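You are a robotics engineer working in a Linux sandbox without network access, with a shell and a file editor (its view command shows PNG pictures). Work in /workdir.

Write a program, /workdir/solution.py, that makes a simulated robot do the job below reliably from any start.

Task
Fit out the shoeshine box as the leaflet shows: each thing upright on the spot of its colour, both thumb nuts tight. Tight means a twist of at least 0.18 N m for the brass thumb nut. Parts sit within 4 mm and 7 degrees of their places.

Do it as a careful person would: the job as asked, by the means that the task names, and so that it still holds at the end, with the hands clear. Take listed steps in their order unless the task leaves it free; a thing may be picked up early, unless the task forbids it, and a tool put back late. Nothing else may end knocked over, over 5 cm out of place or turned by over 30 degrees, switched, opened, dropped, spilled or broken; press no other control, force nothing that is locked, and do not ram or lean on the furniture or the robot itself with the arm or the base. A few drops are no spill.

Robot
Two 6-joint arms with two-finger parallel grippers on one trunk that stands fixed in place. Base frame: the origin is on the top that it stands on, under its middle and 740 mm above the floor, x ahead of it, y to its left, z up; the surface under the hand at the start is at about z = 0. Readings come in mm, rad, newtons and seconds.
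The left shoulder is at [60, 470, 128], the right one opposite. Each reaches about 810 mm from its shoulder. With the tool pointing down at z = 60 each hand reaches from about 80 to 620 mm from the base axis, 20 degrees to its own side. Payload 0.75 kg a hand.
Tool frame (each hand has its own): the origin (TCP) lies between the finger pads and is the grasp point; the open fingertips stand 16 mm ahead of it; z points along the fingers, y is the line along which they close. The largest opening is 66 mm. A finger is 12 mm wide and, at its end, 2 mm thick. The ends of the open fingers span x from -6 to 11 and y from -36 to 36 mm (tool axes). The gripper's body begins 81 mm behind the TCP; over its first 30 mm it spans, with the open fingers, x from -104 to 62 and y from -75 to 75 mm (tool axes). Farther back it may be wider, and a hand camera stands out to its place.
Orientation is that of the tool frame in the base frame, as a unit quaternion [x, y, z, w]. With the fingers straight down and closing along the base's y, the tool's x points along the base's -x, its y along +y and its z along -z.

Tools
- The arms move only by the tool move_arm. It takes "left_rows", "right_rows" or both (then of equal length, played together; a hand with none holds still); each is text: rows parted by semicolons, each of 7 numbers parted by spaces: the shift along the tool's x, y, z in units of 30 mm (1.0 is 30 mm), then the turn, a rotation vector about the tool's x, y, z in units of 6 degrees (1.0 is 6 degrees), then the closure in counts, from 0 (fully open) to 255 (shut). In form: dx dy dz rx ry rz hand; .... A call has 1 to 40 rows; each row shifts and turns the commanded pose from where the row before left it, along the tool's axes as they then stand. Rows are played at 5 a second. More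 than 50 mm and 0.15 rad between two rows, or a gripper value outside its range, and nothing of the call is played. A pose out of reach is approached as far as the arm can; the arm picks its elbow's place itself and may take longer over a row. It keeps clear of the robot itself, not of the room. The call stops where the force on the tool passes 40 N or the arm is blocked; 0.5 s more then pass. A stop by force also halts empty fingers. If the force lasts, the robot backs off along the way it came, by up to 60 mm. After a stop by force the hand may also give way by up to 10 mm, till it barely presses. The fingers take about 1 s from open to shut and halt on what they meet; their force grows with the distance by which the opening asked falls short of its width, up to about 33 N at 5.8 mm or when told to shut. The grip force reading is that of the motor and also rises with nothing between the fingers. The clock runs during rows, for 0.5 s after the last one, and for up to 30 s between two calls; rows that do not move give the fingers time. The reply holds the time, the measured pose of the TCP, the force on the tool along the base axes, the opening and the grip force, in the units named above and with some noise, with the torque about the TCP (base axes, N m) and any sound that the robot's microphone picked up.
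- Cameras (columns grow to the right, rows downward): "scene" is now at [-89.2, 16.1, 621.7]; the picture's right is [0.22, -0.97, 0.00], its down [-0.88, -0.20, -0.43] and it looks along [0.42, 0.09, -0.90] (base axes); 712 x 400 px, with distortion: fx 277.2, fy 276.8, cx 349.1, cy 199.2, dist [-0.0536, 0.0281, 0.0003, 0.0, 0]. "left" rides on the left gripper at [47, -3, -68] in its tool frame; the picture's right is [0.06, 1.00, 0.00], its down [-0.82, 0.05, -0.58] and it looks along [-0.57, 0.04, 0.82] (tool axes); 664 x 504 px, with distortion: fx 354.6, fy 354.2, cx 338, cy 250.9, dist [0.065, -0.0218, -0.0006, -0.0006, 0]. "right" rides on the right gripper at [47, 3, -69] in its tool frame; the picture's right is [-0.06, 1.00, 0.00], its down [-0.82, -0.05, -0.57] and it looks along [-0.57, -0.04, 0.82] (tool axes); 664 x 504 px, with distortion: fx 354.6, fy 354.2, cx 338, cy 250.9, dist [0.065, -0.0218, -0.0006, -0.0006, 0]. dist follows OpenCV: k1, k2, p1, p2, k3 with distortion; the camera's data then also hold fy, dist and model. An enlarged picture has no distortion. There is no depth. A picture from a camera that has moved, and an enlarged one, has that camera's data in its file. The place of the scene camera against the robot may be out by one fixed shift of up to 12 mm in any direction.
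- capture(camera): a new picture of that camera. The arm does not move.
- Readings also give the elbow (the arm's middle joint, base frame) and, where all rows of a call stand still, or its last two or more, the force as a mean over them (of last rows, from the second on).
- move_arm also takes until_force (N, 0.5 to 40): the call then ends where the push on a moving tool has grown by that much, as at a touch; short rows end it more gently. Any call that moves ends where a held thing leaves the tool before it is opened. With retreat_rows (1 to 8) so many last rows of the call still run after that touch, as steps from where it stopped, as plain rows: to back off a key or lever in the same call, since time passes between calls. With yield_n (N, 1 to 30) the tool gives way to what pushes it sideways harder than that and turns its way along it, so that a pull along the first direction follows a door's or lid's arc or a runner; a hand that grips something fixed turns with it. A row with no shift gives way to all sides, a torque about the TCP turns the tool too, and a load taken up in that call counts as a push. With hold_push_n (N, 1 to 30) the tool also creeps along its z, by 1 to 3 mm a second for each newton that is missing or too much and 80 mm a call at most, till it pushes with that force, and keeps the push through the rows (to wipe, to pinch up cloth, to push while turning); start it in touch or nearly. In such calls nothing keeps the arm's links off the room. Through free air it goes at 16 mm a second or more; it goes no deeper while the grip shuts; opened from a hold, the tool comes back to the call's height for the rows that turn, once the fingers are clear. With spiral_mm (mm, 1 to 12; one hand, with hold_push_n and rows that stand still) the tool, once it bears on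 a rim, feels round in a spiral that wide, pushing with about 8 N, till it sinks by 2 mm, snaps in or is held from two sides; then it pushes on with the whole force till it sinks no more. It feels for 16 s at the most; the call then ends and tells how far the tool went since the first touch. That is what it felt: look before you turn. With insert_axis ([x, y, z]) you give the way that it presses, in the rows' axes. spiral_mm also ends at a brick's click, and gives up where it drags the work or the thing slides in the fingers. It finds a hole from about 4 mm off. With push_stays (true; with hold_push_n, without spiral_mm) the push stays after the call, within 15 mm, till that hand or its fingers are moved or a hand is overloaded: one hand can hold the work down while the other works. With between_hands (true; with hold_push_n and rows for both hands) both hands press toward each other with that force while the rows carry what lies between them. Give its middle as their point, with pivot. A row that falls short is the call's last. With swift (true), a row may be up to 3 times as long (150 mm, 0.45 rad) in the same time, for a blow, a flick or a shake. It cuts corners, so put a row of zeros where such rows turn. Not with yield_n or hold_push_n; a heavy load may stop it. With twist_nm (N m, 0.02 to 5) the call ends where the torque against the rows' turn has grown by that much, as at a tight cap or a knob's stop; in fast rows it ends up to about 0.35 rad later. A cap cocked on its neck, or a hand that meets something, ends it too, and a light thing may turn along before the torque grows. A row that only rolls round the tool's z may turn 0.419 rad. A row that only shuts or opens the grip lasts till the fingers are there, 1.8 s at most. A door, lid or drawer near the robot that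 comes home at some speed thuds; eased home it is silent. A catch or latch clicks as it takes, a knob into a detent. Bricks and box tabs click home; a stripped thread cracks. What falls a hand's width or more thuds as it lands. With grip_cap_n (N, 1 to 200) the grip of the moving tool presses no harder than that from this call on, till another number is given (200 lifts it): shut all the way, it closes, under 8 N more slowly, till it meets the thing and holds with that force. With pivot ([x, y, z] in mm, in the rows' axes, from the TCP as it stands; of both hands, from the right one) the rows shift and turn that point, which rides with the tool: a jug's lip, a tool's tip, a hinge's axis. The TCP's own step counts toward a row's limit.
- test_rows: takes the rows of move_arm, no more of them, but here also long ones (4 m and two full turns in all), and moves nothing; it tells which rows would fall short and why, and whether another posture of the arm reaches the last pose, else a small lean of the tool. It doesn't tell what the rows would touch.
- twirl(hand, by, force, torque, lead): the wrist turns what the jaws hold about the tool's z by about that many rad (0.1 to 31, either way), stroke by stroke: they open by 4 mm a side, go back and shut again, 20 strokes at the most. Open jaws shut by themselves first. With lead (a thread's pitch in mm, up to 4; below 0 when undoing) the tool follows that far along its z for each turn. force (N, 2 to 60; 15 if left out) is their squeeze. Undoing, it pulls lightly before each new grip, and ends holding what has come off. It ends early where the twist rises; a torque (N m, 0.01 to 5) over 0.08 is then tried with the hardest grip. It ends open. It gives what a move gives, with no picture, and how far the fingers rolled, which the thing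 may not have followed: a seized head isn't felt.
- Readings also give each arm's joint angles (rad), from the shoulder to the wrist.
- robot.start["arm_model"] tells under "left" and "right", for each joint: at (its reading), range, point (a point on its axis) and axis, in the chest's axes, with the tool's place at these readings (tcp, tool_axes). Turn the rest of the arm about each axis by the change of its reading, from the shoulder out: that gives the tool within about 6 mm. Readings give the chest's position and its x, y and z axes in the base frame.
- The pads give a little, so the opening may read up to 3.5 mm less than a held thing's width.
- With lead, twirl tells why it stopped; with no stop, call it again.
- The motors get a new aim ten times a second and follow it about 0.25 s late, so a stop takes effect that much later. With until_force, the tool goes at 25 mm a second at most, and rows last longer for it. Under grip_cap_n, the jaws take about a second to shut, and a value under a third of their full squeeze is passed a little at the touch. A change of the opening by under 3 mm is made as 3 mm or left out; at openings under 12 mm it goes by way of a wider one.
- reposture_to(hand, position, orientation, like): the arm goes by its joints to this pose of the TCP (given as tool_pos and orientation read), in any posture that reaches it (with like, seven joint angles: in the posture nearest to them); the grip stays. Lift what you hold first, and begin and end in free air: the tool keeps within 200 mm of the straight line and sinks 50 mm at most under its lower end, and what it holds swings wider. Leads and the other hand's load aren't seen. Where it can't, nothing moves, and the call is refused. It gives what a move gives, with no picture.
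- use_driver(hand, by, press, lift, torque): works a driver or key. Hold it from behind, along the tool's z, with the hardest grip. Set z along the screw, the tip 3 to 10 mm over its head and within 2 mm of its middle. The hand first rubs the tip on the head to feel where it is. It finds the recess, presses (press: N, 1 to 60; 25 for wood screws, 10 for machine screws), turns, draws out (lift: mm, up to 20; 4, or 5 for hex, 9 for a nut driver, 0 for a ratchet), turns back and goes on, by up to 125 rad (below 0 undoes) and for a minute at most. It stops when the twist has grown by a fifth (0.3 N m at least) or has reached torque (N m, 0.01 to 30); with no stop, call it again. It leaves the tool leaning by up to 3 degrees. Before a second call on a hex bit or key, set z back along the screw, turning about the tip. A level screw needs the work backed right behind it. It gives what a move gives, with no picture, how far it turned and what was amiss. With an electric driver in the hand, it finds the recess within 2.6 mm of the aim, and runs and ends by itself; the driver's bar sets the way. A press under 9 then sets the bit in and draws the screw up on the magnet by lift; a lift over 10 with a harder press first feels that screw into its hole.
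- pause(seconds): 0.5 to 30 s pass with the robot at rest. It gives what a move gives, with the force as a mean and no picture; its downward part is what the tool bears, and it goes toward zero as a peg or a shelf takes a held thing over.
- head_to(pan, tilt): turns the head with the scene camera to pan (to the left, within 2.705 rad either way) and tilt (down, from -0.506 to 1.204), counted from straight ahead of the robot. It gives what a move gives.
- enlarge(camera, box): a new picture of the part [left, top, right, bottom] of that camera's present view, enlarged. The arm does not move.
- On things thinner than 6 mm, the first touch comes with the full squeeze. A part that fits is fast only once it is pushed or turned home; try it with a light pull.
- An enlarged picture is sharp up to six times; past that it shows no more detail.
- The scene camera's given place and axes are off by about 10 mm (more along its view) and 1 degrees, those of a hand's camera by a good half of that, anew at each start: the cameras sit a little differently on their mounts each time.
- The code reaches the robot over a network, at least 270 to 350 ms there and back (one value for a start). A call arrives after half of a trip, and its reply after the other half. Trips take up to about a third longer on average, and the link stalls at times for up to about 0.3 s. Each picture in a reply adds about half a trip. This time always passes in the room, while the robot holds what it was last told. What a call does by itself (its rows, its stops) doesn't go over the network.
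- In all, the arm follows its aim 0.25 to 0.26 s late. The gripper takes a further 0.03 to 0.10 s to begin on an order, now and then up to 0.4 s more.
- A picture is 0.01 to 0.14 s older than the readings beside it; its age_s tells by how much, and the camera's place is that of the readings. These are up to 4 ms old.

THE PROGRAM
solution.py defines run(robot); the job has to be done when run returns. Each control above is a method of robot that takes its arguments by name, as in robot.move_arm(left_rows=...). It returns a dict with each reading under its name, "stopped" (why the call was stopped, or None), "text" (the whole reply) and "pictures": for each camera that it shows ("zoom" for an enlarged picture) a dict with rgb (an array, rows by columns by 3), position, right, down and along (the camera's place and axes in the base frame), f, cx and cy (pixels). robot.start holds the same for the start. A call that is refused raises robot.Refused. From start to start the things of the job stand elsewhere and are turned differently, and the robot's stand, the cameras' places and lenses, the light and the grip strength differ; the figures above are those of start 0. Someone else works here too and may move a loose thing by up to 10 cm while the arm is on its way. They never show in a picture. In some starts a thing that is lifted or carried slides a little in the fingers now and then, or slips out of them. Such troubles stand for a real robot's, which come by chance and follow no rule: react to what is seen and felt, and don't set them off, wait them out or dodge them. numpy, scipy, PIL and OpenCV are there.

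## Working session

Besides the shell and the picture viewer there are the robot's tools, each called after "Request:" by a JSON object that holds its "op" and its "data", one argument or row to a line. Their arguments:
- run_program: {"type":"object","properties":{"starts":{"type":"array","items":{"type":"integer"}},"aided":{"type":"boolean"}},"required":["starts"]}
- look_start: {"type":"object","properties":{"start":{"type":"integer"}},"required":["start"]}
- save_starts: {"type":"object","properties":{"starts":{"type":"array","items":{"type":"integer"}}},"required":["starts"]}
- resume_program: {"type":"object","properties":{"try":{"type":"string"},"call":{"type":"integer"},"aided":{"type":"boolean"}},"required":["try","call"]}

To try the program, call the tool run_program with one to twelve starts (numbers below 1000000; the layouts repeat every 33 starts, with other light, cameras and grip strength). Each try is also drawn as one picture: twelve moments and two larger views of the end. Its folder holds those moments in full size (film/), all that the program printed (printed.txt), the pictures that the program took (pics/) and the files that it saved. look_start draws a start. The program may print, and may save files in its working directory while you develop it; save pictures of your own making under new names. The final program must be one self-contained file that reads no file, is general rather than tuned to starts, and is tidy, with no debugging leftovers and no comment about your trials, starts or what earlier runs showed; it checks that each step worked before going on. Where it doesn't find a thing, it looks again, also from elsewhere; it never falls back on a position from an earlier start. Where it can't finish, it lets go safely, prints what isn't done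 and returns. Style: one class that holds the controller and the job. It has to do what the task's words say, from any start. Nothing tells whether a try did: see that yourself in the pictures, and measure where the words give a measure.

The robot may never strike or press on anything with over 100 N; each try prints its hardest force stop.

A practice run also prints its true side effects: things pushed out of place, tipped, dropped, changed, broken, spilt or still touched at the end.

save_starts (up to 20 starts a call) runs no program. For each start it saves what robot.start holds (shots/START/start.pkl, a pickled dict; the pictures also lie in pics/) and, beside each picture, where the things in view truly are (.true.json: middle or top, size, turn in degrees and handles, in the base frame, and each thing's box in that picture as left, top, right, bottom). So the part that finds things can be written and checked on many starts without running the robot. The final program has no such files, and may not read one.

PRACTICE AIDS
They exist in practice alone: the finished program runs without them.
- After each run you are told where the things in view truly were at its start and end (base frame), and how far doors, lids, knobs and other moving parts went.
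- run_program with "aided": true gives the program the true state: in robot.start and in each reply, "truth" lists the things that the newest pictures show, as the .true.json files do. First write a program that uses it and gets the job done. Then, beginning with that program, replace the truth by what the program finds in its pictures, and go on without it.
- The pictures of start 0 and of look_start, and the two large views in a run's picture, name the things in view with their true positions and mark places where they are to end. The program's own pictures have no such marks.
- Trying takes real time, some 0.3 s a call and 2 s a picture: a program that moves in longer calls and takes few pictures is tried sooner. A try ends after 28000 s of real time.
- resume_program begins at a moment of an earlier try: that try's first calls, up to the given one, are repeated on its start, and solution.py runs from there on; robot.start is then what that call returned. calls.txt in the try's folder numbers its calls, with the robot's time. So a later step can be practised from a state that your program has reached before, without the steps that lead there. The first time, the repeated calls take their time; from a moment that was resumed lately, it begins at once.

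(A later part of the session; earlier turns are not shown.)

```bash
cd /workdir; cat -n src/p4_control.py | sed -n 1,290p
```

```text
     1	# ---------------------------------------------------------------------------- the job
     2	
     3	ROW_UNITS = np.array([30, 30, 30] + [math.radians(6)] * 3)
     4	ARM_DOUBT = np.array([0.03] * 6 + [0.008] * 4 + [3] * 3 + [0.01] * 3 + [5] * 3 + [0.012] * 3)
     5	FIRM = (0.1, 0.1, 0.1, 0.001, 0.001, 0.001)
     6	IN_SLOT = (1, 0.5, 0.1, 0.01, 0.002, 0.006)
     7	NUDGED = (5, 5, 0, 0, 0, 0.03)
     8	ROLLED = (5, 8, 0, 0, 0, 0.15)
     9	GRIPPED = (1, 0.7, 1, 0.025, 0.04, 0.02)
    10	CREEP = (0.3, 0.2, 0.3, 0.003, 0.02, 0.003)
    11	SLID = ((2.5, 0.5, 2.5, 0.01, 0.08, 0.01), (7, 1, 7, 0.03, 0.2, 0.03))
    12	TURNED = (12, 1, 12, 0.03, 0.5, 0.03)
    13	UPSET = ((4, 4, 0, 0, 0, 0.02), (4, 4, 8, 0.08, 0.08, 0.02))
    14	SLANT = 0.45  # The long divider comes in turned by this much, to pass the posts.
    15	PITCH, STROKE, TIGHT, WRIST_FRICTION = 1.25, 5.4, 0.18, 0.08
    16	
    17	
    18	class Trouble(Exception):
    19	    """A step did not go as planned."""
    20	
    21	
    22	class ShoeshineJob:
    23	    """Controls both arms and works through the leaflet."""
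    24	
    25	    def __init__(self, robot):
    26	        self.robot = robot
    27	        start = robot.start
    28	        sizes = dict(jitter=6, scene=6, left=22, right=22)
    29	        names = list(KINDS) + [hand + " fingers" for hand in HANDS]
    30	        sizes.update(dict.fromkeys(names, 6))
    31	        ends = np.cumsum(list(sizes.values()))
    32	        self.slot = {name: np.arange(end - sizes[name], end) for name, end in zip(sizes, ends)}
    33	        self.state, self.doubt = np.zeros(ends[-1]), np.zeros((ends[-1], ends[-1]))
    34	        self.kinds, self.things, self.arms, self.done = dict(KINDS), {}, {}, []
    35	        self.missing, self.handled, self.failures = set(PLAINEST_FIRST), set(), Counter()
    36	        self.edges, self.overview = np.array([640, 560]), None
    37	        self.forget("scene", (10, 10, 14, 0.015, 0.015, 0.015))
    38	        for name in PLAINEST_FIRST:
    39	            self.note(name, None, np.eye(4), FIRM)
    40	        for name, seat in IN_HOLDER.items():
    41	            self.note(name, "holder", seat, IN_SLOT)
    42	        for hand in HANDS:
    43	            tool = self.read_pose(start, hand)
    44	            self.arms[hand] = SimpleNamespace(
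    45	                shoulder=np.add(start["arm_model"][hand]["point"][1], start["chest position"]),
    46	                mount=inverse(tool) @ camera_pose(start["pictures"][hand]),
    47	                aim=tool, goal=tool, bias=np.zeros(6), closure=0, in_step=True,
    48	                joints=None, opening=None, held=None, origin=None)
    49	            self.forget(hand, ARM_DOUBT)
    50	            self.note(hand + " fingers", hand, np.eye(4), FIRM)
    51	        self.read(start)
    52	
    53	    # ------------------------------------------------------------------------ what is where
    54	
    55	    def forget(self, name, spread):
    56	        slot = self.slot[name]
    57	        self.state[slot] = self.doubt[slot] = self.doubt[:, slot] = 0
    58	        self.doubt[slot, slot] = np.square(spread)
    59	
    60	    def loosen(self, name, spread):
    61	        """Allows for an unseen shift and turn; for a held thing, along and about the pads."""
    62	        slot = self.slot[name]
    63	        moves = np.eye(len(slot)) * spread
    64	        if name in KINDS and self.things[name].parent in HANDS:
    65	            pads = inverse(self.things[name].pose) @ PADS
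    66	            moves = np.array([untwist(pads @ twist(1e-3 * move) @ inverse(pads)) * 1e3
    67	                              for move in moves])
    68	        self.doubt[np.ix_(slot, slot)] += moves.T @ moves
    69	
    70	    def note(self, name, parent, pose, spread):
    71	        """Notes a thing's pose in a hand, in the box or, with no parent, on the table."""
    72	        self.things[name] = SimpleNamespace(parent=parent, pose=pose)
    73	        self.forget(name, spread)
    74	
    75	    def hand_over(self, name, parent):
    76	        """Notes that a thing now rides with another parent, from where it is."""
    77	        self.note(name, parent, inverse(self.where(parent)) @ self.where(name), FIRM)
    78	
    79	    def where(self, name, state=None):
    80	        """The true pose of a thing or a tool."""
    81	        state = self.state if state is None else state
    82	        if name is None:
    83	            return np.eye(4)
    84	        if name in HANDS:
    85	            return self.frames(name, self.arms[name].joints, state)[2]
    86	        thing = self.things[name]
    87	        return self.where(thing.parent, state) @ thing.pose @ twist(state[self.slot[name]])
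    88	
    89	    def solids(self, name):
    90	        if name in KINDS:
    91	            return self.kinds[name].solids
    92	        return finger_solids(round(self.arms[self.things[name].parent].opening, 1))
    93	
    94	    def riders(self, name):
    95	        """The things that stand in the holder or the box, with their poses there."""
    96	        return {other: thing.pose @ twist(self.state[self.slot[other]])
    97	                for other, thing in self.things.items()
    98	                if thing.parent == name and other not in self.missing}
    99	
   100	    def frames(self, hand, joints, state=None):
   101	        """The true frames of an arm's links when its joints read so."""
   102	        errors = (self.state if state is None else state)[self.slot[hand]]
   103	        base = shift(*self.arms[hand].shoulder) @ twist(errors[10:16])
   104	        return [base @ link for link in links((0, 0, 0), joints + joint_errors(errors, joints))]
   105	
   106	    def solve(self, hand, tool):
   107	        """The joint readings at which the tool truly has this pose; None if out of reach."""
   108	        errors = self.state[self.slot[hand]]
   109	        base = shift(*self.arms[hand].shoulder) @ twist(errors[10:16])
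   110	        true = joints_for(np.zeros(3), inverse(base) @ tool)
   111	        joints = true - joint_errors(errors, true - errors[:6])
   112	        return joints if (joints > LOWEST).all() and (joints < HIGHEST).all() else None
   113	
   114	    def bodies(self, without=(), state=None):
   115	        """All known things and the robot, as (pose, solids)."""
   116	        gone = self.missing | set(without) & set(HANDS)
   117	        bodies = [(self.where(name, state), self.solids(name)) for name, thing in self.things.items()
   118	                  if name not in without and not gone & {name, thing.parent}]
   119	        for hand, arm in self.arms.items():
   120	            bodies.append((shift(*arm.shoulder[:2]), ARM_BASE))
   121	            if hand not in without:
   122	                bodies += zip(self.frames(hand, arm.joints, state), (LINK, LINK, HAND_BODY))
   123	        return bodies + [(np.eye(4), POLE)]
   124	
   125	    # ------------------------------------------------------------------------ looking
   126	
   127	    def snap(self, camera, around=None):
   128	        """A new view; with around, one that is enlarged on these points."""
   129	        if around is None:
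   130	            reply = self.robot.capture(camera=camera)
   131	        else:
   132	            wide = self.overview
   133	            pixels = project(wide, apply(inverse(self.eye(wide)), around))
   134	            size = np.array(wide.rgb.shape[1::-1])
   135	            half = np.clip((np.ptp(pixels, axis=0) / size).max() * 0.55, 0.09, 0.49) * size
   136	            middle = np.clip((pixels.min(0) + pixels.max(0)) / 2, half, size - half - 1)
   137	            box = np.r_[middle - half, middle + half].round().astype(int).tolist()
   138	            reply = self.robot.enlarge(camera=camera, box=box)
   139	        view = make_view(camera, next(iter(reply["pictures"].values())))
   140	        self.forget("jitter", (0.1, 0.1, 0.1, 0.0004, 0.0004, 0.0004))
   141	        if camera in HANDS:
   142	            arm = self.arms[camera]
   143	            arm.joints = joints_for(arm.shoulder, view.pose @ inverse(arm.mount))
   144	            self.loosen(camera, 0.004 * ARM_DOUBT)
   145	        return view
   146	
   147	    def eye(self, view, state=None):
   148	        """The true pose of the camera that took the latest view."""
   149	        state = self.state if state is None else state
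   150	        errors = state[self.slot[view.camera]][-6:] + state[self.slot["jitter"]]
   151	        if view.camera in HANDS:
   152	            return self.where(view.camera, state) @ self.arms[view.camera].mount @ twist(errors)
   153	        return view.pose @ twist(errors)
   154	
   155	    def seen(self, view, name):
   156	        """A thing's pose before a camera, and how that changes with each number of the state."""
   157	        pose = inverse(self.eye(view)) @ self.where(name)
   158	        chain = {"jitter", view.camera, name, self.things[name].parent} - {None}
   159	        slope = np.zeros((6, len(self.state)))
   160	        for index in np.concatenate([self.slot[link] for link in chain]):
   161	            state = self.state.copy()
   162	            state[index] += 1e-5
   163	            slope[:, index] = untwist(inverse(self.eye(view, state) @ pose)
   164	                                      @ self.where(name, state)) / 1e-5
   165	        return pose, slope
   166	
   167	    def fit(self, view, name):
   168	        """Fits a thing's edges in a view, without taking the result in."""
   169	        def others(move):
   170	            state = self.state + gain @ move
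   171	            back = inverse(self.eye(view, state))
   172	            return [(back @ pose, solids) for pose, solids in self.bodies([name, *riders], state)]
   173	
   174	        riders = self.riders(name) if name == "holder" else {}
   175	        solids = self.solids(name) + [moved(body, pose) for rider, pose in riders.items()
   176	                                      for body in self.solids(rider)]
   177	        pose, slope = self.seen(view, name)
   178	        prior = slope @ self.doubt @ slope.T
   179	        gain = self.doubt @ slope.T @ np.linalg.inv(prior)
   180	        fit = track(view, pose, solids, prior, others)
   181	        if fit:
   182	            fit.change, fit.gained = gain @ fit.move, gain @ (prior - fit.covariance) @ gain.T
   183	            fit.merit = fit.share - 0.1 * max(0, fit.surprise - 3.5)
   184	        return fit
   185	
   186	    def measure(self, view, name, *spreads):
   187	        """Takes in what a view tells of a thing: True if seen, False if missed, None if hidden.
   188	
   189	        spreads tell how far it may have shifted unnoticed; that is believed if it fits better.
   190	        """
   191	        before, best = self.doubt, None
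   192	        for spread in (0, *spreads):
   193	            self.doubt = before.copy()
   194	            self.loosen(name, spread)
   195	            fit = self.fit(view, name)
   196	            if fit is None and best is None:
   197	                break
   198	            if fit and (best is None or fit.merit > best.merit + 0.05 + 4 / len(fit.edges.found)):
   199	                best, best.doubt = fit, self.doubt
   200	            if best.merit > 0.9:
   201	                break
   202	        self.doubt = before
   203	        if best is None or best.merit < 0.6:
   204	            return best and False
   205	        self.state += best.change
   206	        self.doubt = (best.doubt - (best.gained + best.gained.T) / 2
   207	                      + np.diag((0.02 * best.change) ** 2))
   208	        return True
   209	
   210	    def outline(self, *names):
   211	        return np.vstack([apply(self.where(name), body.corners)
   212	                          for name in names for body in self.solids(name)])
   213	
   214	    def zoom(self, *names):
   215	        return self.snap("scene", self.outline(*names))
   216	
   217	    # ------------------------------------------------------------------------ finding
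   218	
   219	    def backdrop(self, view):
   220	        """A view's tints, and for each pixel the depth of what is known to be there."""
   221	        back = inverse(self.eye(view))
   222	        bodies = [(back @ pose, solids) for pose, solids in self.bodies()]
   223	        size = view.rgb.shape[1::-1]
   224	        coarse = np.indices(np.add(size, 2) // 3).T * 3 + 1
   225	        depth = cast(view, bodies, coarse.reshape(-1, 2))[0].reshape(coarse.shape[:2])
   226	        depth = depth.astype(np.float32).repeat(3, 0).repeat(3, 1)[:size[1], :size[0]] * view.valid
   227	        table = list(product(range(0, 700, 12), range(-540, 580, 12), [0]))
   228	        table = project(view, apply(back, table))
   229	        return tints(view, table[sample(depth, table[None])[0] > 9e5]), depth
   230	
   231	    def find_edges(self, view):
   232	        """Sees where the table ends against the bluer wall, ahead and on the left."""
   233	        tint, depth = self.backdrop(view)
   234	        for axis, out, along in ((0, range(580, 860, 4), range(-540, 540, 10)),
   235	                                 (1, range(500, 800, 4), range(150, 640, 5))):
   236	            points = [[(a, b, 0) if axis == 0 else (b, a, 0) for b in along] for a in out]
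   237	            pixels = project(view, apply(inverse(self.eye(view)), points))
   238	            blue = np.clip(sample(tint, pixels) @ (-1, 1, 0), 0, 0.1)
   239	            free = sample(depth, pixels) > 9e5
   240	            steps = ((blue[6:] - blue[:-6]) * free[6:] * free[:-6]).sum(1)
   241	            if steps.max() > 0.5:
   242	                self.edges[axis] = out[steps.argmax() + 3]
   243	
   244	    def candidates(self, view, name):
   245	        """The free places on the table at which a view shows the colours of a missing thing."""
   246	        tint, depth = self.backdrop(view)
   247	        back = inverse(self.eye(view))
   248	        taken = height_maps(self.bodies(HANDS), self.edges + 60)[0][::2, ::2] > 3
   249	        grid = MAP_CORNER + 2 * MAP_CELL * np.indices(taken.shape[::-1]).T
   250	        taken |= ((grid < (TABLE_NEAR, self.edges[1] - TABLE_WIDTH)) | (grid > self.edges + 60)).any(2)
   251	
   252	        @lru_cache(maxsize=None)
   253	        def shows(colour, z):
   254	            seen = apply(back, np.dstack([grid, np.full(taken.shape, z)]))
   255	            pixels = project(view, seen)
   256	            behind = sample(depth, pixels)
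   257	            trust = (behind > seen[..., 2] - 5) * (seen[..., 2] > 20) * np.where(behind > 9e5, 1, 0.5)
   258	            return 0.25 + trust * (likeness(sample(tint, pixels), colour) - 0.25)
   259	
   260	        riders = self.riders(name)
   261	        marks = [(colour, apply(pose, inside), apply(pose, np.reshape(outside, (-1, 3))))
   262	                 for member, pose in {name: np.eye(4), **riders}.items()
   263	                 for colour, inside, outside in self.kinds[member].marks]
   264	        return best_places(marks, 1 if riders else len(self.kinds[name].turns), shows, taken)
   265	
   266	    def suppose(self, view, name, pose):
   267	        """Notes a thing near a pose: known across the camera's ray, and so only as well as that."""
   268	        rough = not self.kinds[name].round
   269	        heading = 0.001 if not rough else 0.2 if self.kinds[name].righted else 0.04
   270	        self.missing.discard(name)
   271	        self.note(name, None, pose, (300, 300, 0.1, 0.002, 0.002, heading))
   272	        seen, slope = self.seen(view, name)
   273	        across = np.c_[np.eye(2), -seen[:2, 3] / seen[2, 3]] @ seen[:3, :3] @ slope[:3]
   274	        link = across @ self.doubt
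   275	        self.doubt = self.doubt - link.T @ np.linalg.solve(
   276	            link @ across.T + (3.5 + 1.5 * rough) ** 2 * np.eye(2), link)
   277	
   278	    def find_in_seats(self, view, name):
   279	        """Searches the seats and slots in which a thing may have come to stand."""
   280	        for parent, seat in self.berths(name):
   281	            self.note(name, parent, seat, UPSET[1])
   282	            close = self.zoom(name) if view.camera == "scene" else view
   283	            fit = self.fit(close, name)
   284	            if fit and fit.merit > 0.72 and len(fit.edges.found) > 30:
   285	                self.missing.discard(name)
   286	                return self.measure(close, name)
   287	        return False
   288	
   289	    def guesses(self, view, name, sort):
   290	        """Where a view may show a missing thing that lies so: by its colours, then by its edges."""
```

```bash
cd /workdir; cat -n src/p4_control.py | sed -n 290,514p
```

```text
   290	        """Where a view may show a missing thing that lies so: by its colours, then by its edges."""
   291	        self.kinds[name] = sort
   292	        state, doubt, guesses = self.state, self.doubt, []
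   293	        places = self.candidates(view, name)
   294	        for score, pose in places:
   295	            if guesses and score < places[0][0] - 0.15:
   296	                break
   297	            self.state, self.doubt = state.copy(), doubt.copy()
   298	            self.suppose(view, name, pose)
   299	            close = self.zoom(name) if view.camera == "scene" else view
   300	            fit = self.fit(close, name)
   301	            if fit and fit.merit > max(0.6, 1.25 - score):
   302	                guesses.append(SimpleNamespace(merit=fit.merit + score, sort=sort, pose=pose, view=close))
   303	        self.state, self.doubt, self.kinds[name] = state, doubt, KINDS[name]
   304	        self.missing.add(name)
   305	        return guesses
   306	
   307	    def find(self, view, name):
   308	        """Searches a view for a missing thing; once the work has begun, it may have fallen over."""
   309	        self.kinds[name] = KINDS[name]
   310	        if name in self.handled and self.find_in_seats(view, name):
   311	            return
   312	        guesses = self.guesses(view, name, KINDS[name])
   313	        if name in self.handled or self.handled and not guesses:
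   314	            guesses += [guess for sort in KINDS[name].falls for guess in self.guesses(view, name, sort)]
   315	        if guesses:
   316	            best = max(guesses, key=lambda guess: guess.merit)
   317	            self.kinds[name] = best.sort
   318	            self.suppose(view, name, best.pose)
   319	            self.measure(best.view, name)
   320	
   321	    def look_for_missing(self, view):
   322	        for _ in range(2):
   323	            count = len(self.missing)
   324	            for name in sorted(self.missing, key=[*PLAINEST_FIRST, *IN_HOLDER].index):
   325	                self.find(view, name)
   326	            if len(self.missing) == count:
   327	                break
   328	
   329	    def take_stock(self):
   330	        """Checks from the head that all on the table still stands there, and finds what doesn't."""
   331	        view = self.overview = self.snap("scene")
   332	        for name in PLAINEST_FIRST:
   333	            if name not in self.missing and self.things[name].parent is None:
   334	                fit = self.fit(view, name)
   335	                if fit and fit.merit < 0.6 and self.measure(self.zoom(name), name, NUDGED) is False:
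   336	                    self.missing.add(name)
   337	        self.look_for_missing(view)
   338	
   339	    def review(self):
   340	        """Checks from the head that the things done are still in their seats."""
   341	        view = self.zoom("box")
   342	        self.measure(view, "box", NUDGED)
   343	        for name in list(self.done):
   344	            fit = self.fit(view, name)
   345	            if fit and fit.merit < 0.6 and self.measure(view, name, *UPSET) and not self.is_seated(name):
   346	                self.done.remove(name)
   347	
   348	    # ------------------------------------------------------------------------ moving
   349	
   350	    @staticmethod
   351	    def read_pose(reply, hand):
   352	        pose = shift(*reply[hand + "_tool_pos"])
   353	        pose[:3, :3] = Rotation.from_quat(reply[hand + "_orientation"]).as_matrix()
   354	        return pose
   355	
   356	    def read(self, reply):
   357	        self.reply = reply
   358	        for hand, arm in self.arms.items():
   359	            arm.joints = joints_for(arm.shoulder, self.read_pose(reply, hand))
   360	            arm.opening = reply[hand + "_opening"]
   361	
   362	    def resync(self, hand):
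   363	        """After a stop, or a row that fell short, the robot aims at about where the tool is."""
   364	        arm = self.arms[hand]
   365	        arm.aim = arm.goal = self.read_pose(self.reply, hand)
   366	        arm.bias, arm.in_step = np.zeros(6), False
   367	
   368	    def fall_in(self, hand):
   369	        """Tells the robot its aim outright, since rows only add to whatever aim it has."""
   370	        arm = self.arms[hand]
   371	        with suppress(self.robot.Refused):
   372	            self.read(self.robot.reposture_to(
   373	                hand=hand, position=arm.aim[:3, 3].tolist(), like=self.reply[hand + "_joint angles"],
   374	                orientation=Rotation.from_matrix(arm.aim[:3, :3]).as_quat().tolist()))
   375	            arm.in_step = not self.reply["stopped"]
   376	
   377	    def send(self, hand, aims, **options):
   378	        """Plays these aims as rows; False if the robot stopped on the way."""
   379	        arm, rows = self.arms[hand], []
   380	        for aim in aims:
   381	            way = untwist(inverse(arm.aim) @ aim)
   382	            rolls = np.abs(way / ROW_UNITS)[:5].max() < 2e-4
   383	            count = int(max(np.linalg.norm(way[:3]) / 45,
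   384	                            np.linalg.norm(way[3:]) / (0.41 if rolls else 0.14))) + 1
   385	            for left in range(count, 0, -1):
   386	                row = (untwist(inverse(arm.aim) @ aim) / left / ROW_UNITS).round(4)
   387	                row[:5] *= not rolls
   388	                arm.aim = arm.aim @ twist(row * ROW_UNITS)
   389	                rows.append(" ".join(f"{value:.4f}" for value in row) + f" {arm.closure}")
   390	        for first in range(0, len(rows), 40):
   391	            self.read(self.robot.move_arm(**{hand + "_rows": ";".join(rows[first:first + 40])},
   392	                                          **options))
   393	            if self.reply["stopped"] or "out of reach" in self.reply["text"]:
   394	                self.resync(hand)
   395	                return False
   396	        return True
   397	
   398	    def play(self, hand, path):
   399	        """Moves through these joint readings, aiming beside them by the arm's present bias."""
   400	        arm = self.arms[hand]
   401	        goals = [links(arm.shoulder, joints)[2] for joints in path + path[-1:]]
   402	        arm.goal = goals[-1]
   403	        return self.send(hand, [shift(*goal[:3, 3]) @ twist(arm.bias) @ shift(*-goal[:3, 3]) @ goal
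   404	                                for goal in goals])
   405	
   406	    def go(self, hand, path):
   407	        if not self.play(hand, path):
   408	            raise Trouble(f"the {hand} hand fell short: {self.reply['stopped'] or 'out of reach'}")
   409	
   410	    def correct(self, hand, gain=1.0, height=True):
   411	        """Adds to the bias what sag and friction have kept the tool short of its last goal."""
   412	        arm = self.arms[hand]
   413	        now = links(arm.shoulder, arm.joints)[2]
   414	        miss = np.r_[arm.goal[:3, 3] - now[:3, 3], 0.8 * untwist(arm.goal @ inverse(now))[3:]]
   415	        miss[2] *= 0.8 * height
   416	        limit = np.array([7, 7, 22, 0.035, 0.035, 0.035])
   417	        arm.bias = np.clip(arm.bias + gain * miss, -limit, limit)
   418	
   419	    def reach(self, hand, tool):
   420	        joints = self.solve(hand, tool)
   421	        if joints is None:
   422	            raise Trouble(f"the {hand} arm cannot reach")
   423	        return joints
   424	
   425	    def line(self, hand, start, end, pace):
   426	        """The joint readings along a straight line between two tool poses."""
   427	        way = untwist(inverse(start) @ end)
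   428	        count = int(max(np.linalg.norm(way[:3]), 250 * np.linalg.norm(way[3:])) / pace) + 1
   429	        return [self.reach(hand, slerp(start, end, (k + 1) / count)) for k in range(count)]
   430	
   431	    def glide(self, hand, tool, pace=10.0):
   432	        self.go(hand, self.line(hand, self.where(hand), tool, pace))
   433	
   434	    def error(self, hand, tool):
   435	        """How far the fingertips, or the thing they hold, are beside and above their place."""
   436	        held = self.arms[hand].held
   437	        now = self.where(hand)
   438	        points = (apply(inverse(now) @ self.where(held), self.kinds[held].skin) if held
   439	                  else apply(FINGERTIP, [(0, -25, 0), (0, 25, 0)]))
   440	        miss = apply(now, points) - apply(tool, points)
   441	        return np.hypot(miss[:, 0], miss[:, 1]).max(), miss[:, 2].mean()
   442	
   443	    def push(self, hand):
   444	        """The force with which the tool bears on what is under it."""
   445	        return self.reply[hand + "_contact_force"][2]
   446	
   447	    def lead(self, hand, tool):
   448	        """How far above a pose the last goal lay."""
   449	        arm = self.arms[hand]
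   450	        return self.error(hand, tool)[1] + arm.goal[2, 3] - links(arm.shoulder, arm.joints)[2][2, 3]
   451	
   452	    def circling(self, hand, tool, height, sway=1.0, pace=0.3):
   453	        """A path down onto a pose in small circles, which undo friction in joints and contacts."""
   454	        waist, count = turn(z=self.arms[hand].joints[0]), max(12, int(height / pace))
   455	        path = []
   456	        for k in range(1, count + 1):
   457	            size, left = sway * min(1, k / 3, (count - k) / 7), count - k
   458	            aside = apply(waist, (1.6 * size * math.sin(1.3 * left),
   459	                                  2.6 * size * math.sin(0.95 * left), height * left / count))
   460	            path.append(self.reach(hand, shift(*tool[:3, 3] + aside)
   461	                                   @ turn(z=0.012 * size * math.sin(0.7 * left))
   462	                                   @ shift(*-tool[:3, 3]) @ tool))
   463	        return path
   464	
   465	    def shuffle(self, hand, tool, sway=1.0, pace=0.3):
   466	        """Circles down onto a pose in short spells, until the tool is there or bears on something."""
   467	        bearing, asked = max(self.push(hand), 1) + 3, self.lead(hand, tool)
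   468	        while self.error(hand, tool)[1] > 2 and self.push(hand) < bearing and asked > -12:
   469	            step = min(self.error(hand, tool)[1], 7)
   470	            asked -= step
   471	            self.go(hand, self.circling(hand, shift(z=asked) @ tool, step, sway, pace))
   472	            self.correct(hand, 0.6, height=False)
   473	
   474	    def align(self, hand, tool, beside, above=2.5):
   475	        """Comes down onto a pose, better aimed each time, until the tool rests there."""
   476	        for attempt in range(6):
   477	            self.correct(hand, 1 if attempt < 2 else 0.6)
   478	            way = self.line(hand, self.where(hand), shift(z=8) @ tool, 10)
   479	            self.go(hand, way + self.circling(hand, tool, 8, pace=0.65))
   480	            miss = self.error(hand, tool)
   481	            if max(miss[0] / beside, abs(miss[1]) / above) < 1 + attempt / 5:
   482	                break
   483	        self.correct(hand, 0.5)
   484	
   485	    def lower(self, hand, tool, steer=0.5, slack=0.8):
   486	        """Goes straight down to a pose in short moves; False if something holds the tool up."""
   487	        height, stalled = self.error(hand, tool)[1], 0
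   488	        asked = min(height, self.lead(hand, tool))
   489	        while height > slack:
   490	            force = self.push(hand)
   491	            if force > 20 or stalled > (3 if height < 1.8 else 8 if force > 9 else 16):
   492	                return height < 1.8
   493	            self.correct(hand, steer, height=False)
   494	            step = max(1.5, min(0.6 * height, 5 if stalled else 12)) + (height - asked > 1.5)
   495	            start, asked = shift(z=asked) @ tool, asked - step
   496	            if not self.play(hand, self.line(hand, start, shift(z=asked) @ tool, 4)):
   497	                return False
   498	            sunk, height = height - self.error(hand, tool)[1], self.error(hand, tool)[1]
   499	            stalled = stalled + step - sunk if sunk < 0.3 * step else 0
   500	        return True
   501	
   502	    def spin(self, hand, angle, pace=0.4, **options):
   503	        """Turns the last joint alone by this angle; False if the turn was stopped."""
   504	        arm, count = self.arms[hand], math.ceil(abs(angle) / pace)
   505	        arm.goal = arm.goal @ turn(z=angle)
   506	        return self.send(hand, [arm.aim @ turn(z=angle * (k + 1) / count) for k in range(count)],
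   507	                         **options)
   508	
   509	    def set_opening(self, hand, opening, wait=True):
   510	        arm = self.arms[hand]
   511	        arm.closure = int(np.interp(opening, *CLOSURES))
   512	        if wait:
   513	            self.send(hand, [arm.aim] * 2)
   514	
```

```bash
cd /workdir; cat -n src/p5_plan.py
```

```text
     1	    # ------------------------------------------------------------------------ planning
     2	
     3	    def ground(self, hand, *without):
     4	        return height_maps(self.bodies((hand, *without)), self.edges)
     5	
     6	    def room(self, hand, joints, ground, opening, load=None, floor=1):
     7	        """The margin that arm, hand and load keep from everything at these joints."""
     8	        upper, fore, tool = self.frames(hand, joints)
     9	        shoulder = self.arms[hand].shoulder
    10	        if math.dist(tool[:2, 3], shoulder[:2]) < 280:
    11	            x, y, z = apply(links(shoulder * (0, 0, 1), joints)[2], hand_skin(round(opening))).T
    12	            if (np.hypot(x, y) < np.interp(z, *KEEP_OUT)).any():
    13	                return 0
    14	        points = [apply(upper, UPPER_ARM_BACK), apply(fore, FOREARM_UNDERSIDE),
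    15	                  apply(tool, hand_skin(round(opening)))]
    16	        if load is not None:
    17	            points.append(apply(tool, load))
    18	        return clearance(ground, np.vstack(points), floor)
    19	
    20	    def raised(self, hand, joints, height):
    21	        """A path that lifts the tool straight up and, at the end of its reach, from the shoulder."""
    22	        tool, path = self.frames(hand, joints)[2], [joints]
    23	        count = math.ceil(height / 20)
    24	        for k in range(1, count + 1):
    25	            step = self.solve(hand, shift(z=height * k / count) @ tool)
    26	            if step is None or np.abs(step - path[-1]).max() > 0.2:
    27	                step = path[-1] - (0, height / count / 520, 0, 0, 0, 0)
    28	            path.append(step)
    29	        return path
    30	
    31	    @staticmethod
    32	    def sweep(start, end):
    33	        count = int(np.linalg.norm((end - start) * LEVERS) / 32) + 1
    34	        return [start + (end - start) * (k + 1) / count for k in range(count)]
    35	
    36	    def route(self, hand, goal, opening, margin):
    37	        """A clear path of joint readings: up, across, if need be drawn in or out, and down."""
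    38	        arm = self.arms[hand]
    39	        ground, load = self.ground(hand), None
    40	        if arm.held:
    41	            load = apply(inverse(self.where(hand)) @ self.where(arm.held), self.kinds[arm.held].skin)
    42	
    43	        def clear(path, least):
    44	            return all(self.room(hand, joints, ground, opening, load, 2 * least - 8) >= least
    45	                       for joints in path)
    46	
    47	        def climbs(joints):
    48	            least = min(self.room(hand, joints, ground, opening, load), 4)
    49	            paths = [self.raised(hand, joints, height) for height in (0, 30, 60, 100, 140, 190, 250)]
    50	            return [path for path in paths if clear(path[-1:], margin) and clear(path[1:], least)]
    51	
    52	        pairs = sorted(product(climbs(arm.joints), climbs(goal)),
    53	                       key=lambda pair: len(pair[0]) + len(pair[1]))
    54	        for drawn, (up, down) in product((0, 0.3, -0.3, 0.6), pairs):
    55	            inward = np.array([0, -drawn, drawn, 0, 0, 0])
    56	            corners = [up[-1]] + [up[-1] + inward, down[-1] + inward] * (drawn != 0) + [down[-1]]
    57	            across = [joints for start, end in zip(corners, corners[1:])
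    58	                      for joints in self.sweep(start, np.clip(end, LOWEST, HIGHEST))]
    59	            if clear(across[len(across) // 2:][:1], margin) and clear(across, margin):
    60	                return up[1:] + up[-1:] + across + down[::-1]
    61	        return None
    62	
    63	    def way_to(self, hand, tool, margins=(40, 26, 14, 8)):
    64	        """The path to a pose that keeps the widest of these margins; None if there is none."""
    65	        arm, goal = self.arms[hand], self.solve(hand, tool)
    66	        opening = max(arm.opening, np.interp(-arm.closure, np.negative(CLOSURES[1]), CLOSURES[0]))
    67	        paths = (self.route(hand, goal, opening, margin) for margin in margins if goal is not None)
    68	        return next(filter(None, paths), None)
    69	
    70	    def follow(self, hand, path):
    71	        """Takes the hand along a path; if it is held up there, back the way it came."""
    72	        arm = self.arms[hand]
    73	        if path is None:
    74	            raise Trouble(f"the {hand} hand has no clear way")
    75	        if not arm.in_step:
    76	            self.fall_in(hand)
    77	        arm.bias = np.zeros(6)
    78	        if not self.play(hand, path):
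    79	            reached = np.linalg.norm((path - arm.joints) * LEVERS, axis=1).argmin()
    80	            reason = self.reply["stopped"] or "out of reach"
    81	            self.play(hand, path[reached::-1])
    82	            raise Trouble(f"the {hand} arm stopped on its way: {reason}")
    83	
    84	    def travel(self, hand, tool, margins=(40, 26, 14, 8)):
    85	        self.follow(hand, self.way_to(hand, tool, margins))
    86	
    87	    def facing(self, hand, place, yaw=0.0, lean=0.0):
    88	        """The tool's turn, fingers down, leaning toward a heading counted from the shoulder's."""
    89	        x, y = np.subtract(place[:2], self.arms[hand].shoulder[:2])
    90	        return turn(z=math.atan2(y, x) + yaw) @ turn(y=np.pi - lean)
    91	
    92	    def viewpoint(self, hand, place, facing, distance, ground, margin=14):
    93	        """The nearest clear tool pose, so turned, that has this place in the hand's picture."""
    94	        sight = self.arms[hand].mount @ turn(x=0.15)
    95	        for back in range(distance, distance + 160, 20):
    96	            tool = shift(*place) @ facing @ shift(*-apply(sight, (0, 0, back)))
    97	            joints = self.solve(hand, tool)
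    98	            if joints is not None and self.room(hand, joints, ground, 66) >= margin:
    99	                return tool
   100	        return None
   101	
   102	    def park(self, hand):
   103	        side = np.sign(self.arms[hand].shoulder[1])
   104	        place = self.arms[hand].shoulder + (250, -20 * side, 160)
   105	        tool = shift(*place) @ self.facing(hand, place)
   106	        if np.linalg.norm(self.where(hand)[:3, 3] - place) > 40:
   107	            self.travel(hand, tool)
   108	
   109	    def strain(self, hand, tool, ground, opening, rise):
   110	        """How awkward a tool pose is that has to be reached from rise above it."""
   111	        low = self.solve(hand, tool) if apply(tool, HAND_CORNERS)[:, 2].min() > 9 else None
   112	        high = None if low is None else self.solve(hand, shift(z=rise) @ tool)
   113	        room = 0 if high is None else self.room(hand, low, ground, opening)
   114	        if not room or not self.room(hand, high, ground, opening):
   115	            return np.inf
   116	        cramped = max(0, (175 - math.dist(tool[:2, 3], self.arms[hand].shoulder[:2])) / 3,
   117	                      115 - math.hypot(*tool[:2, 3]))
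   118	        play = min(np.min([low, high] - LOWEST), np.min(HIGHEST - [low, high]))
   119	        return (9 / room ** 2 + (cramped / 8) ** 2 + 0.015 / play ** 2
   120	                + 10 * max(0, 0.9 - min(low[2], high[2])) ** 2
   121	                + 1.5 * (np.pi - tilt_of(tool)) ** 2 + 0.03 * low[5] ** 2 + 0.3 * low[3] ** 2)
   122	
   123	    def strains(self, hand, sort, pose, grasp, ground, seating):
   124	        """The strain with which a grasp serves a thing at a pose, for each turn that is alike."""
   125	        opening = sort.width + (7 if seating else 12)
   126	        rise = sort.gates[0] + 20 if seating else max(sort.top - sort.tip + 24, 36)
   127	        return [self.strain(hand, pose @ spin @ grasp, ground, opening, rise) for spin in sort.turns]
   128	
   129	    def vacant(self, name, parent, seats):
   130	        """Those of these seats in the box or the holder that no thing of this sort has taken."""
   131	        taken = [pose[:3, 3] for other, pose in self.riders(parent).items()
   132	                 if other != name and (parent == "holder" or KINDS[other] is KINDS[name])]
   133	        return [(parent, seat) for seat in seats
   134	                if all(np.linalg.norm(seat[:3, 3] - place) > 15 for place in taken)]
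   135	
   136	    def berths(self, name):
   137	        """The free seats in the box and, for a divider, the free slots in the holder."""
   138	        slots = self.vacant(name, "holder", IN_HOLDER.values()) if name in IN_HOLDER else []
   139	        return [place for place in slots + self.vacant(name, "box", KINDS[name].seats)
   140	                if place[0] not in self.missing]
   141	
   142	    def home(self, name):
   143	        """The thing's seat. Of two, the right one is filled first, by way of the left if need be."""
   144	        seats = self.vacant(name, "box", KINDS[name].seats)
   145	        if self.on_stud(name):
   146	            return min(seats, key=lambda place: np.linalg.norm(place[1] - self.in_box(name)))
   147	        first = max if KINDS[name] is NUT else min
   148	        return first(seats, key=lambda place: (self.where("box") @ place[1])[1, 3])
   149	
   150	    def on_stud(self, name):
   151	        return KINDS[name] is NUT and self.things[name].parent == "box"
   152	
   153	    def stops(self, name, sort):
   154	        """Where a thing may be set down in between: a slot, or table room that both arms reach."""
   155	        if name in IN_HOLDER:
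   156	            return self.berths(name)
   157	        maps, spots = height_maps(self.bodies((name, *HANDS)), self.edges), []
   158	        for x, y, yaw in product(range(110, 480, 20), range(-300, 320, 20),
   159	                                 np.arange(0, 2 * np.pi / len(sort.turns), 0.8)):
   160	            pose = shift(x, y) @ turn(z=yaw)
   161	            room = clearance(maps, apply(pose, sort.skin), -1)
   162	            if room >= 14:
   163	                spots.append((math.hypot(x - 60, 470 + abs(y)) - 6 * room, (x, y), pose))
   164	        chosen = []
   165	        for _, place, _ in sorted(spots, key=lambda spot: spot[0]):
   166	            if all(math.dist(place, other) > 50 for other in chosen):
   167	                chosen.append(place)
   168	        return [(None, pose) for _, place, pose in spots if place in chosen[:6]]
   169	
   170	    def plan(self, name):
   171	        """Chooses hand and grasp for a thing, and whether it goes to its goal or to a stop first.
   172	
   173	        The goal of an upright thing is its seat; that of a fallen one is a stop, at which it is
   174	        set down a quarter turn nearer to upright.
   175	        """
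   176	        sort = self.kinds[name]
   177	        then = sort.righted or sort
   178	        into = sort.rest @ inverse(then.rest)
   179	        goals = self.stops(name, then) if sort.righted else [self.home(name)]
   180	        ground = height_maps(self.bodies((name, *HANDS)), self.edges)
   181	        ways = list(product(HANDS, range(len(sort.grasps))))
   182	        leans = np.array([np.pi - tilt_of(sort.grasps[k]) for _, k in ways])
   183	        levers = np.array([sort.grasps[k][0, 3] * (not sort.round) for _, k in ways])
   184	        extra = (levers / 90) ** 2 + [1.5 * self.failures[name, hand, k] for hand, k in ways]
   185	
   186	        def survey(pose, seating, lying=sort, frame=np.eye(4)):
   187	            return np.array([self.strains(hand, lying, pose, frame @ sort.grasps[k], ground, seating)
   188	                             for hand, k in ways])
   189	
   190	        takes = survey(self.where(name), False)
   191	        puts = np.min([survey(self.where(parent) @ seat, parent == "box", then, inverse(into)).min(1)
   192	                       for parent, seat in goals], axis=0, initial=np.inf)
   193	        puts = puts + extra + 30 * leans * (sort is NUT) + (levers / 80) ** 6
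   194	        costs, stops = takes.min(1) + puts, []
   195	        detours = np.full(len(ways), np.inf)
   196	        if costs.min() > 2.5 and not self.on_stud(name):
   197	            for parent, seat in self.stops(name, sort):
   198	                there = survey(self.where(parent) @ seat, parent == "box").min(1)
   199	                stops.append((parent, seat, (there + puts).min()))
   200	                detours = np.minimum(detours, takes.min(1) + there + extra + stops[-1][2] + 1)
   201	        direct = costs.min() <= detours.min()
   202	        costs = costs if direct else detours
   203	        (hand, k), spin = ways[costs.argmin()], sort.turns[takes[costs.argmin()].argmin()]
   204	        return SimpleNamespace(
   205	            name=name, hand=hand, way=k, grasp=spin @ sort.grasps[k], cost=costs.min(),
   206	            places=[(*goal, 0) for goal in goals] if direct else stops,
   207	            seats=direct and not sort.righted, rights=direct and sort.righted, into=spin @ into)
```

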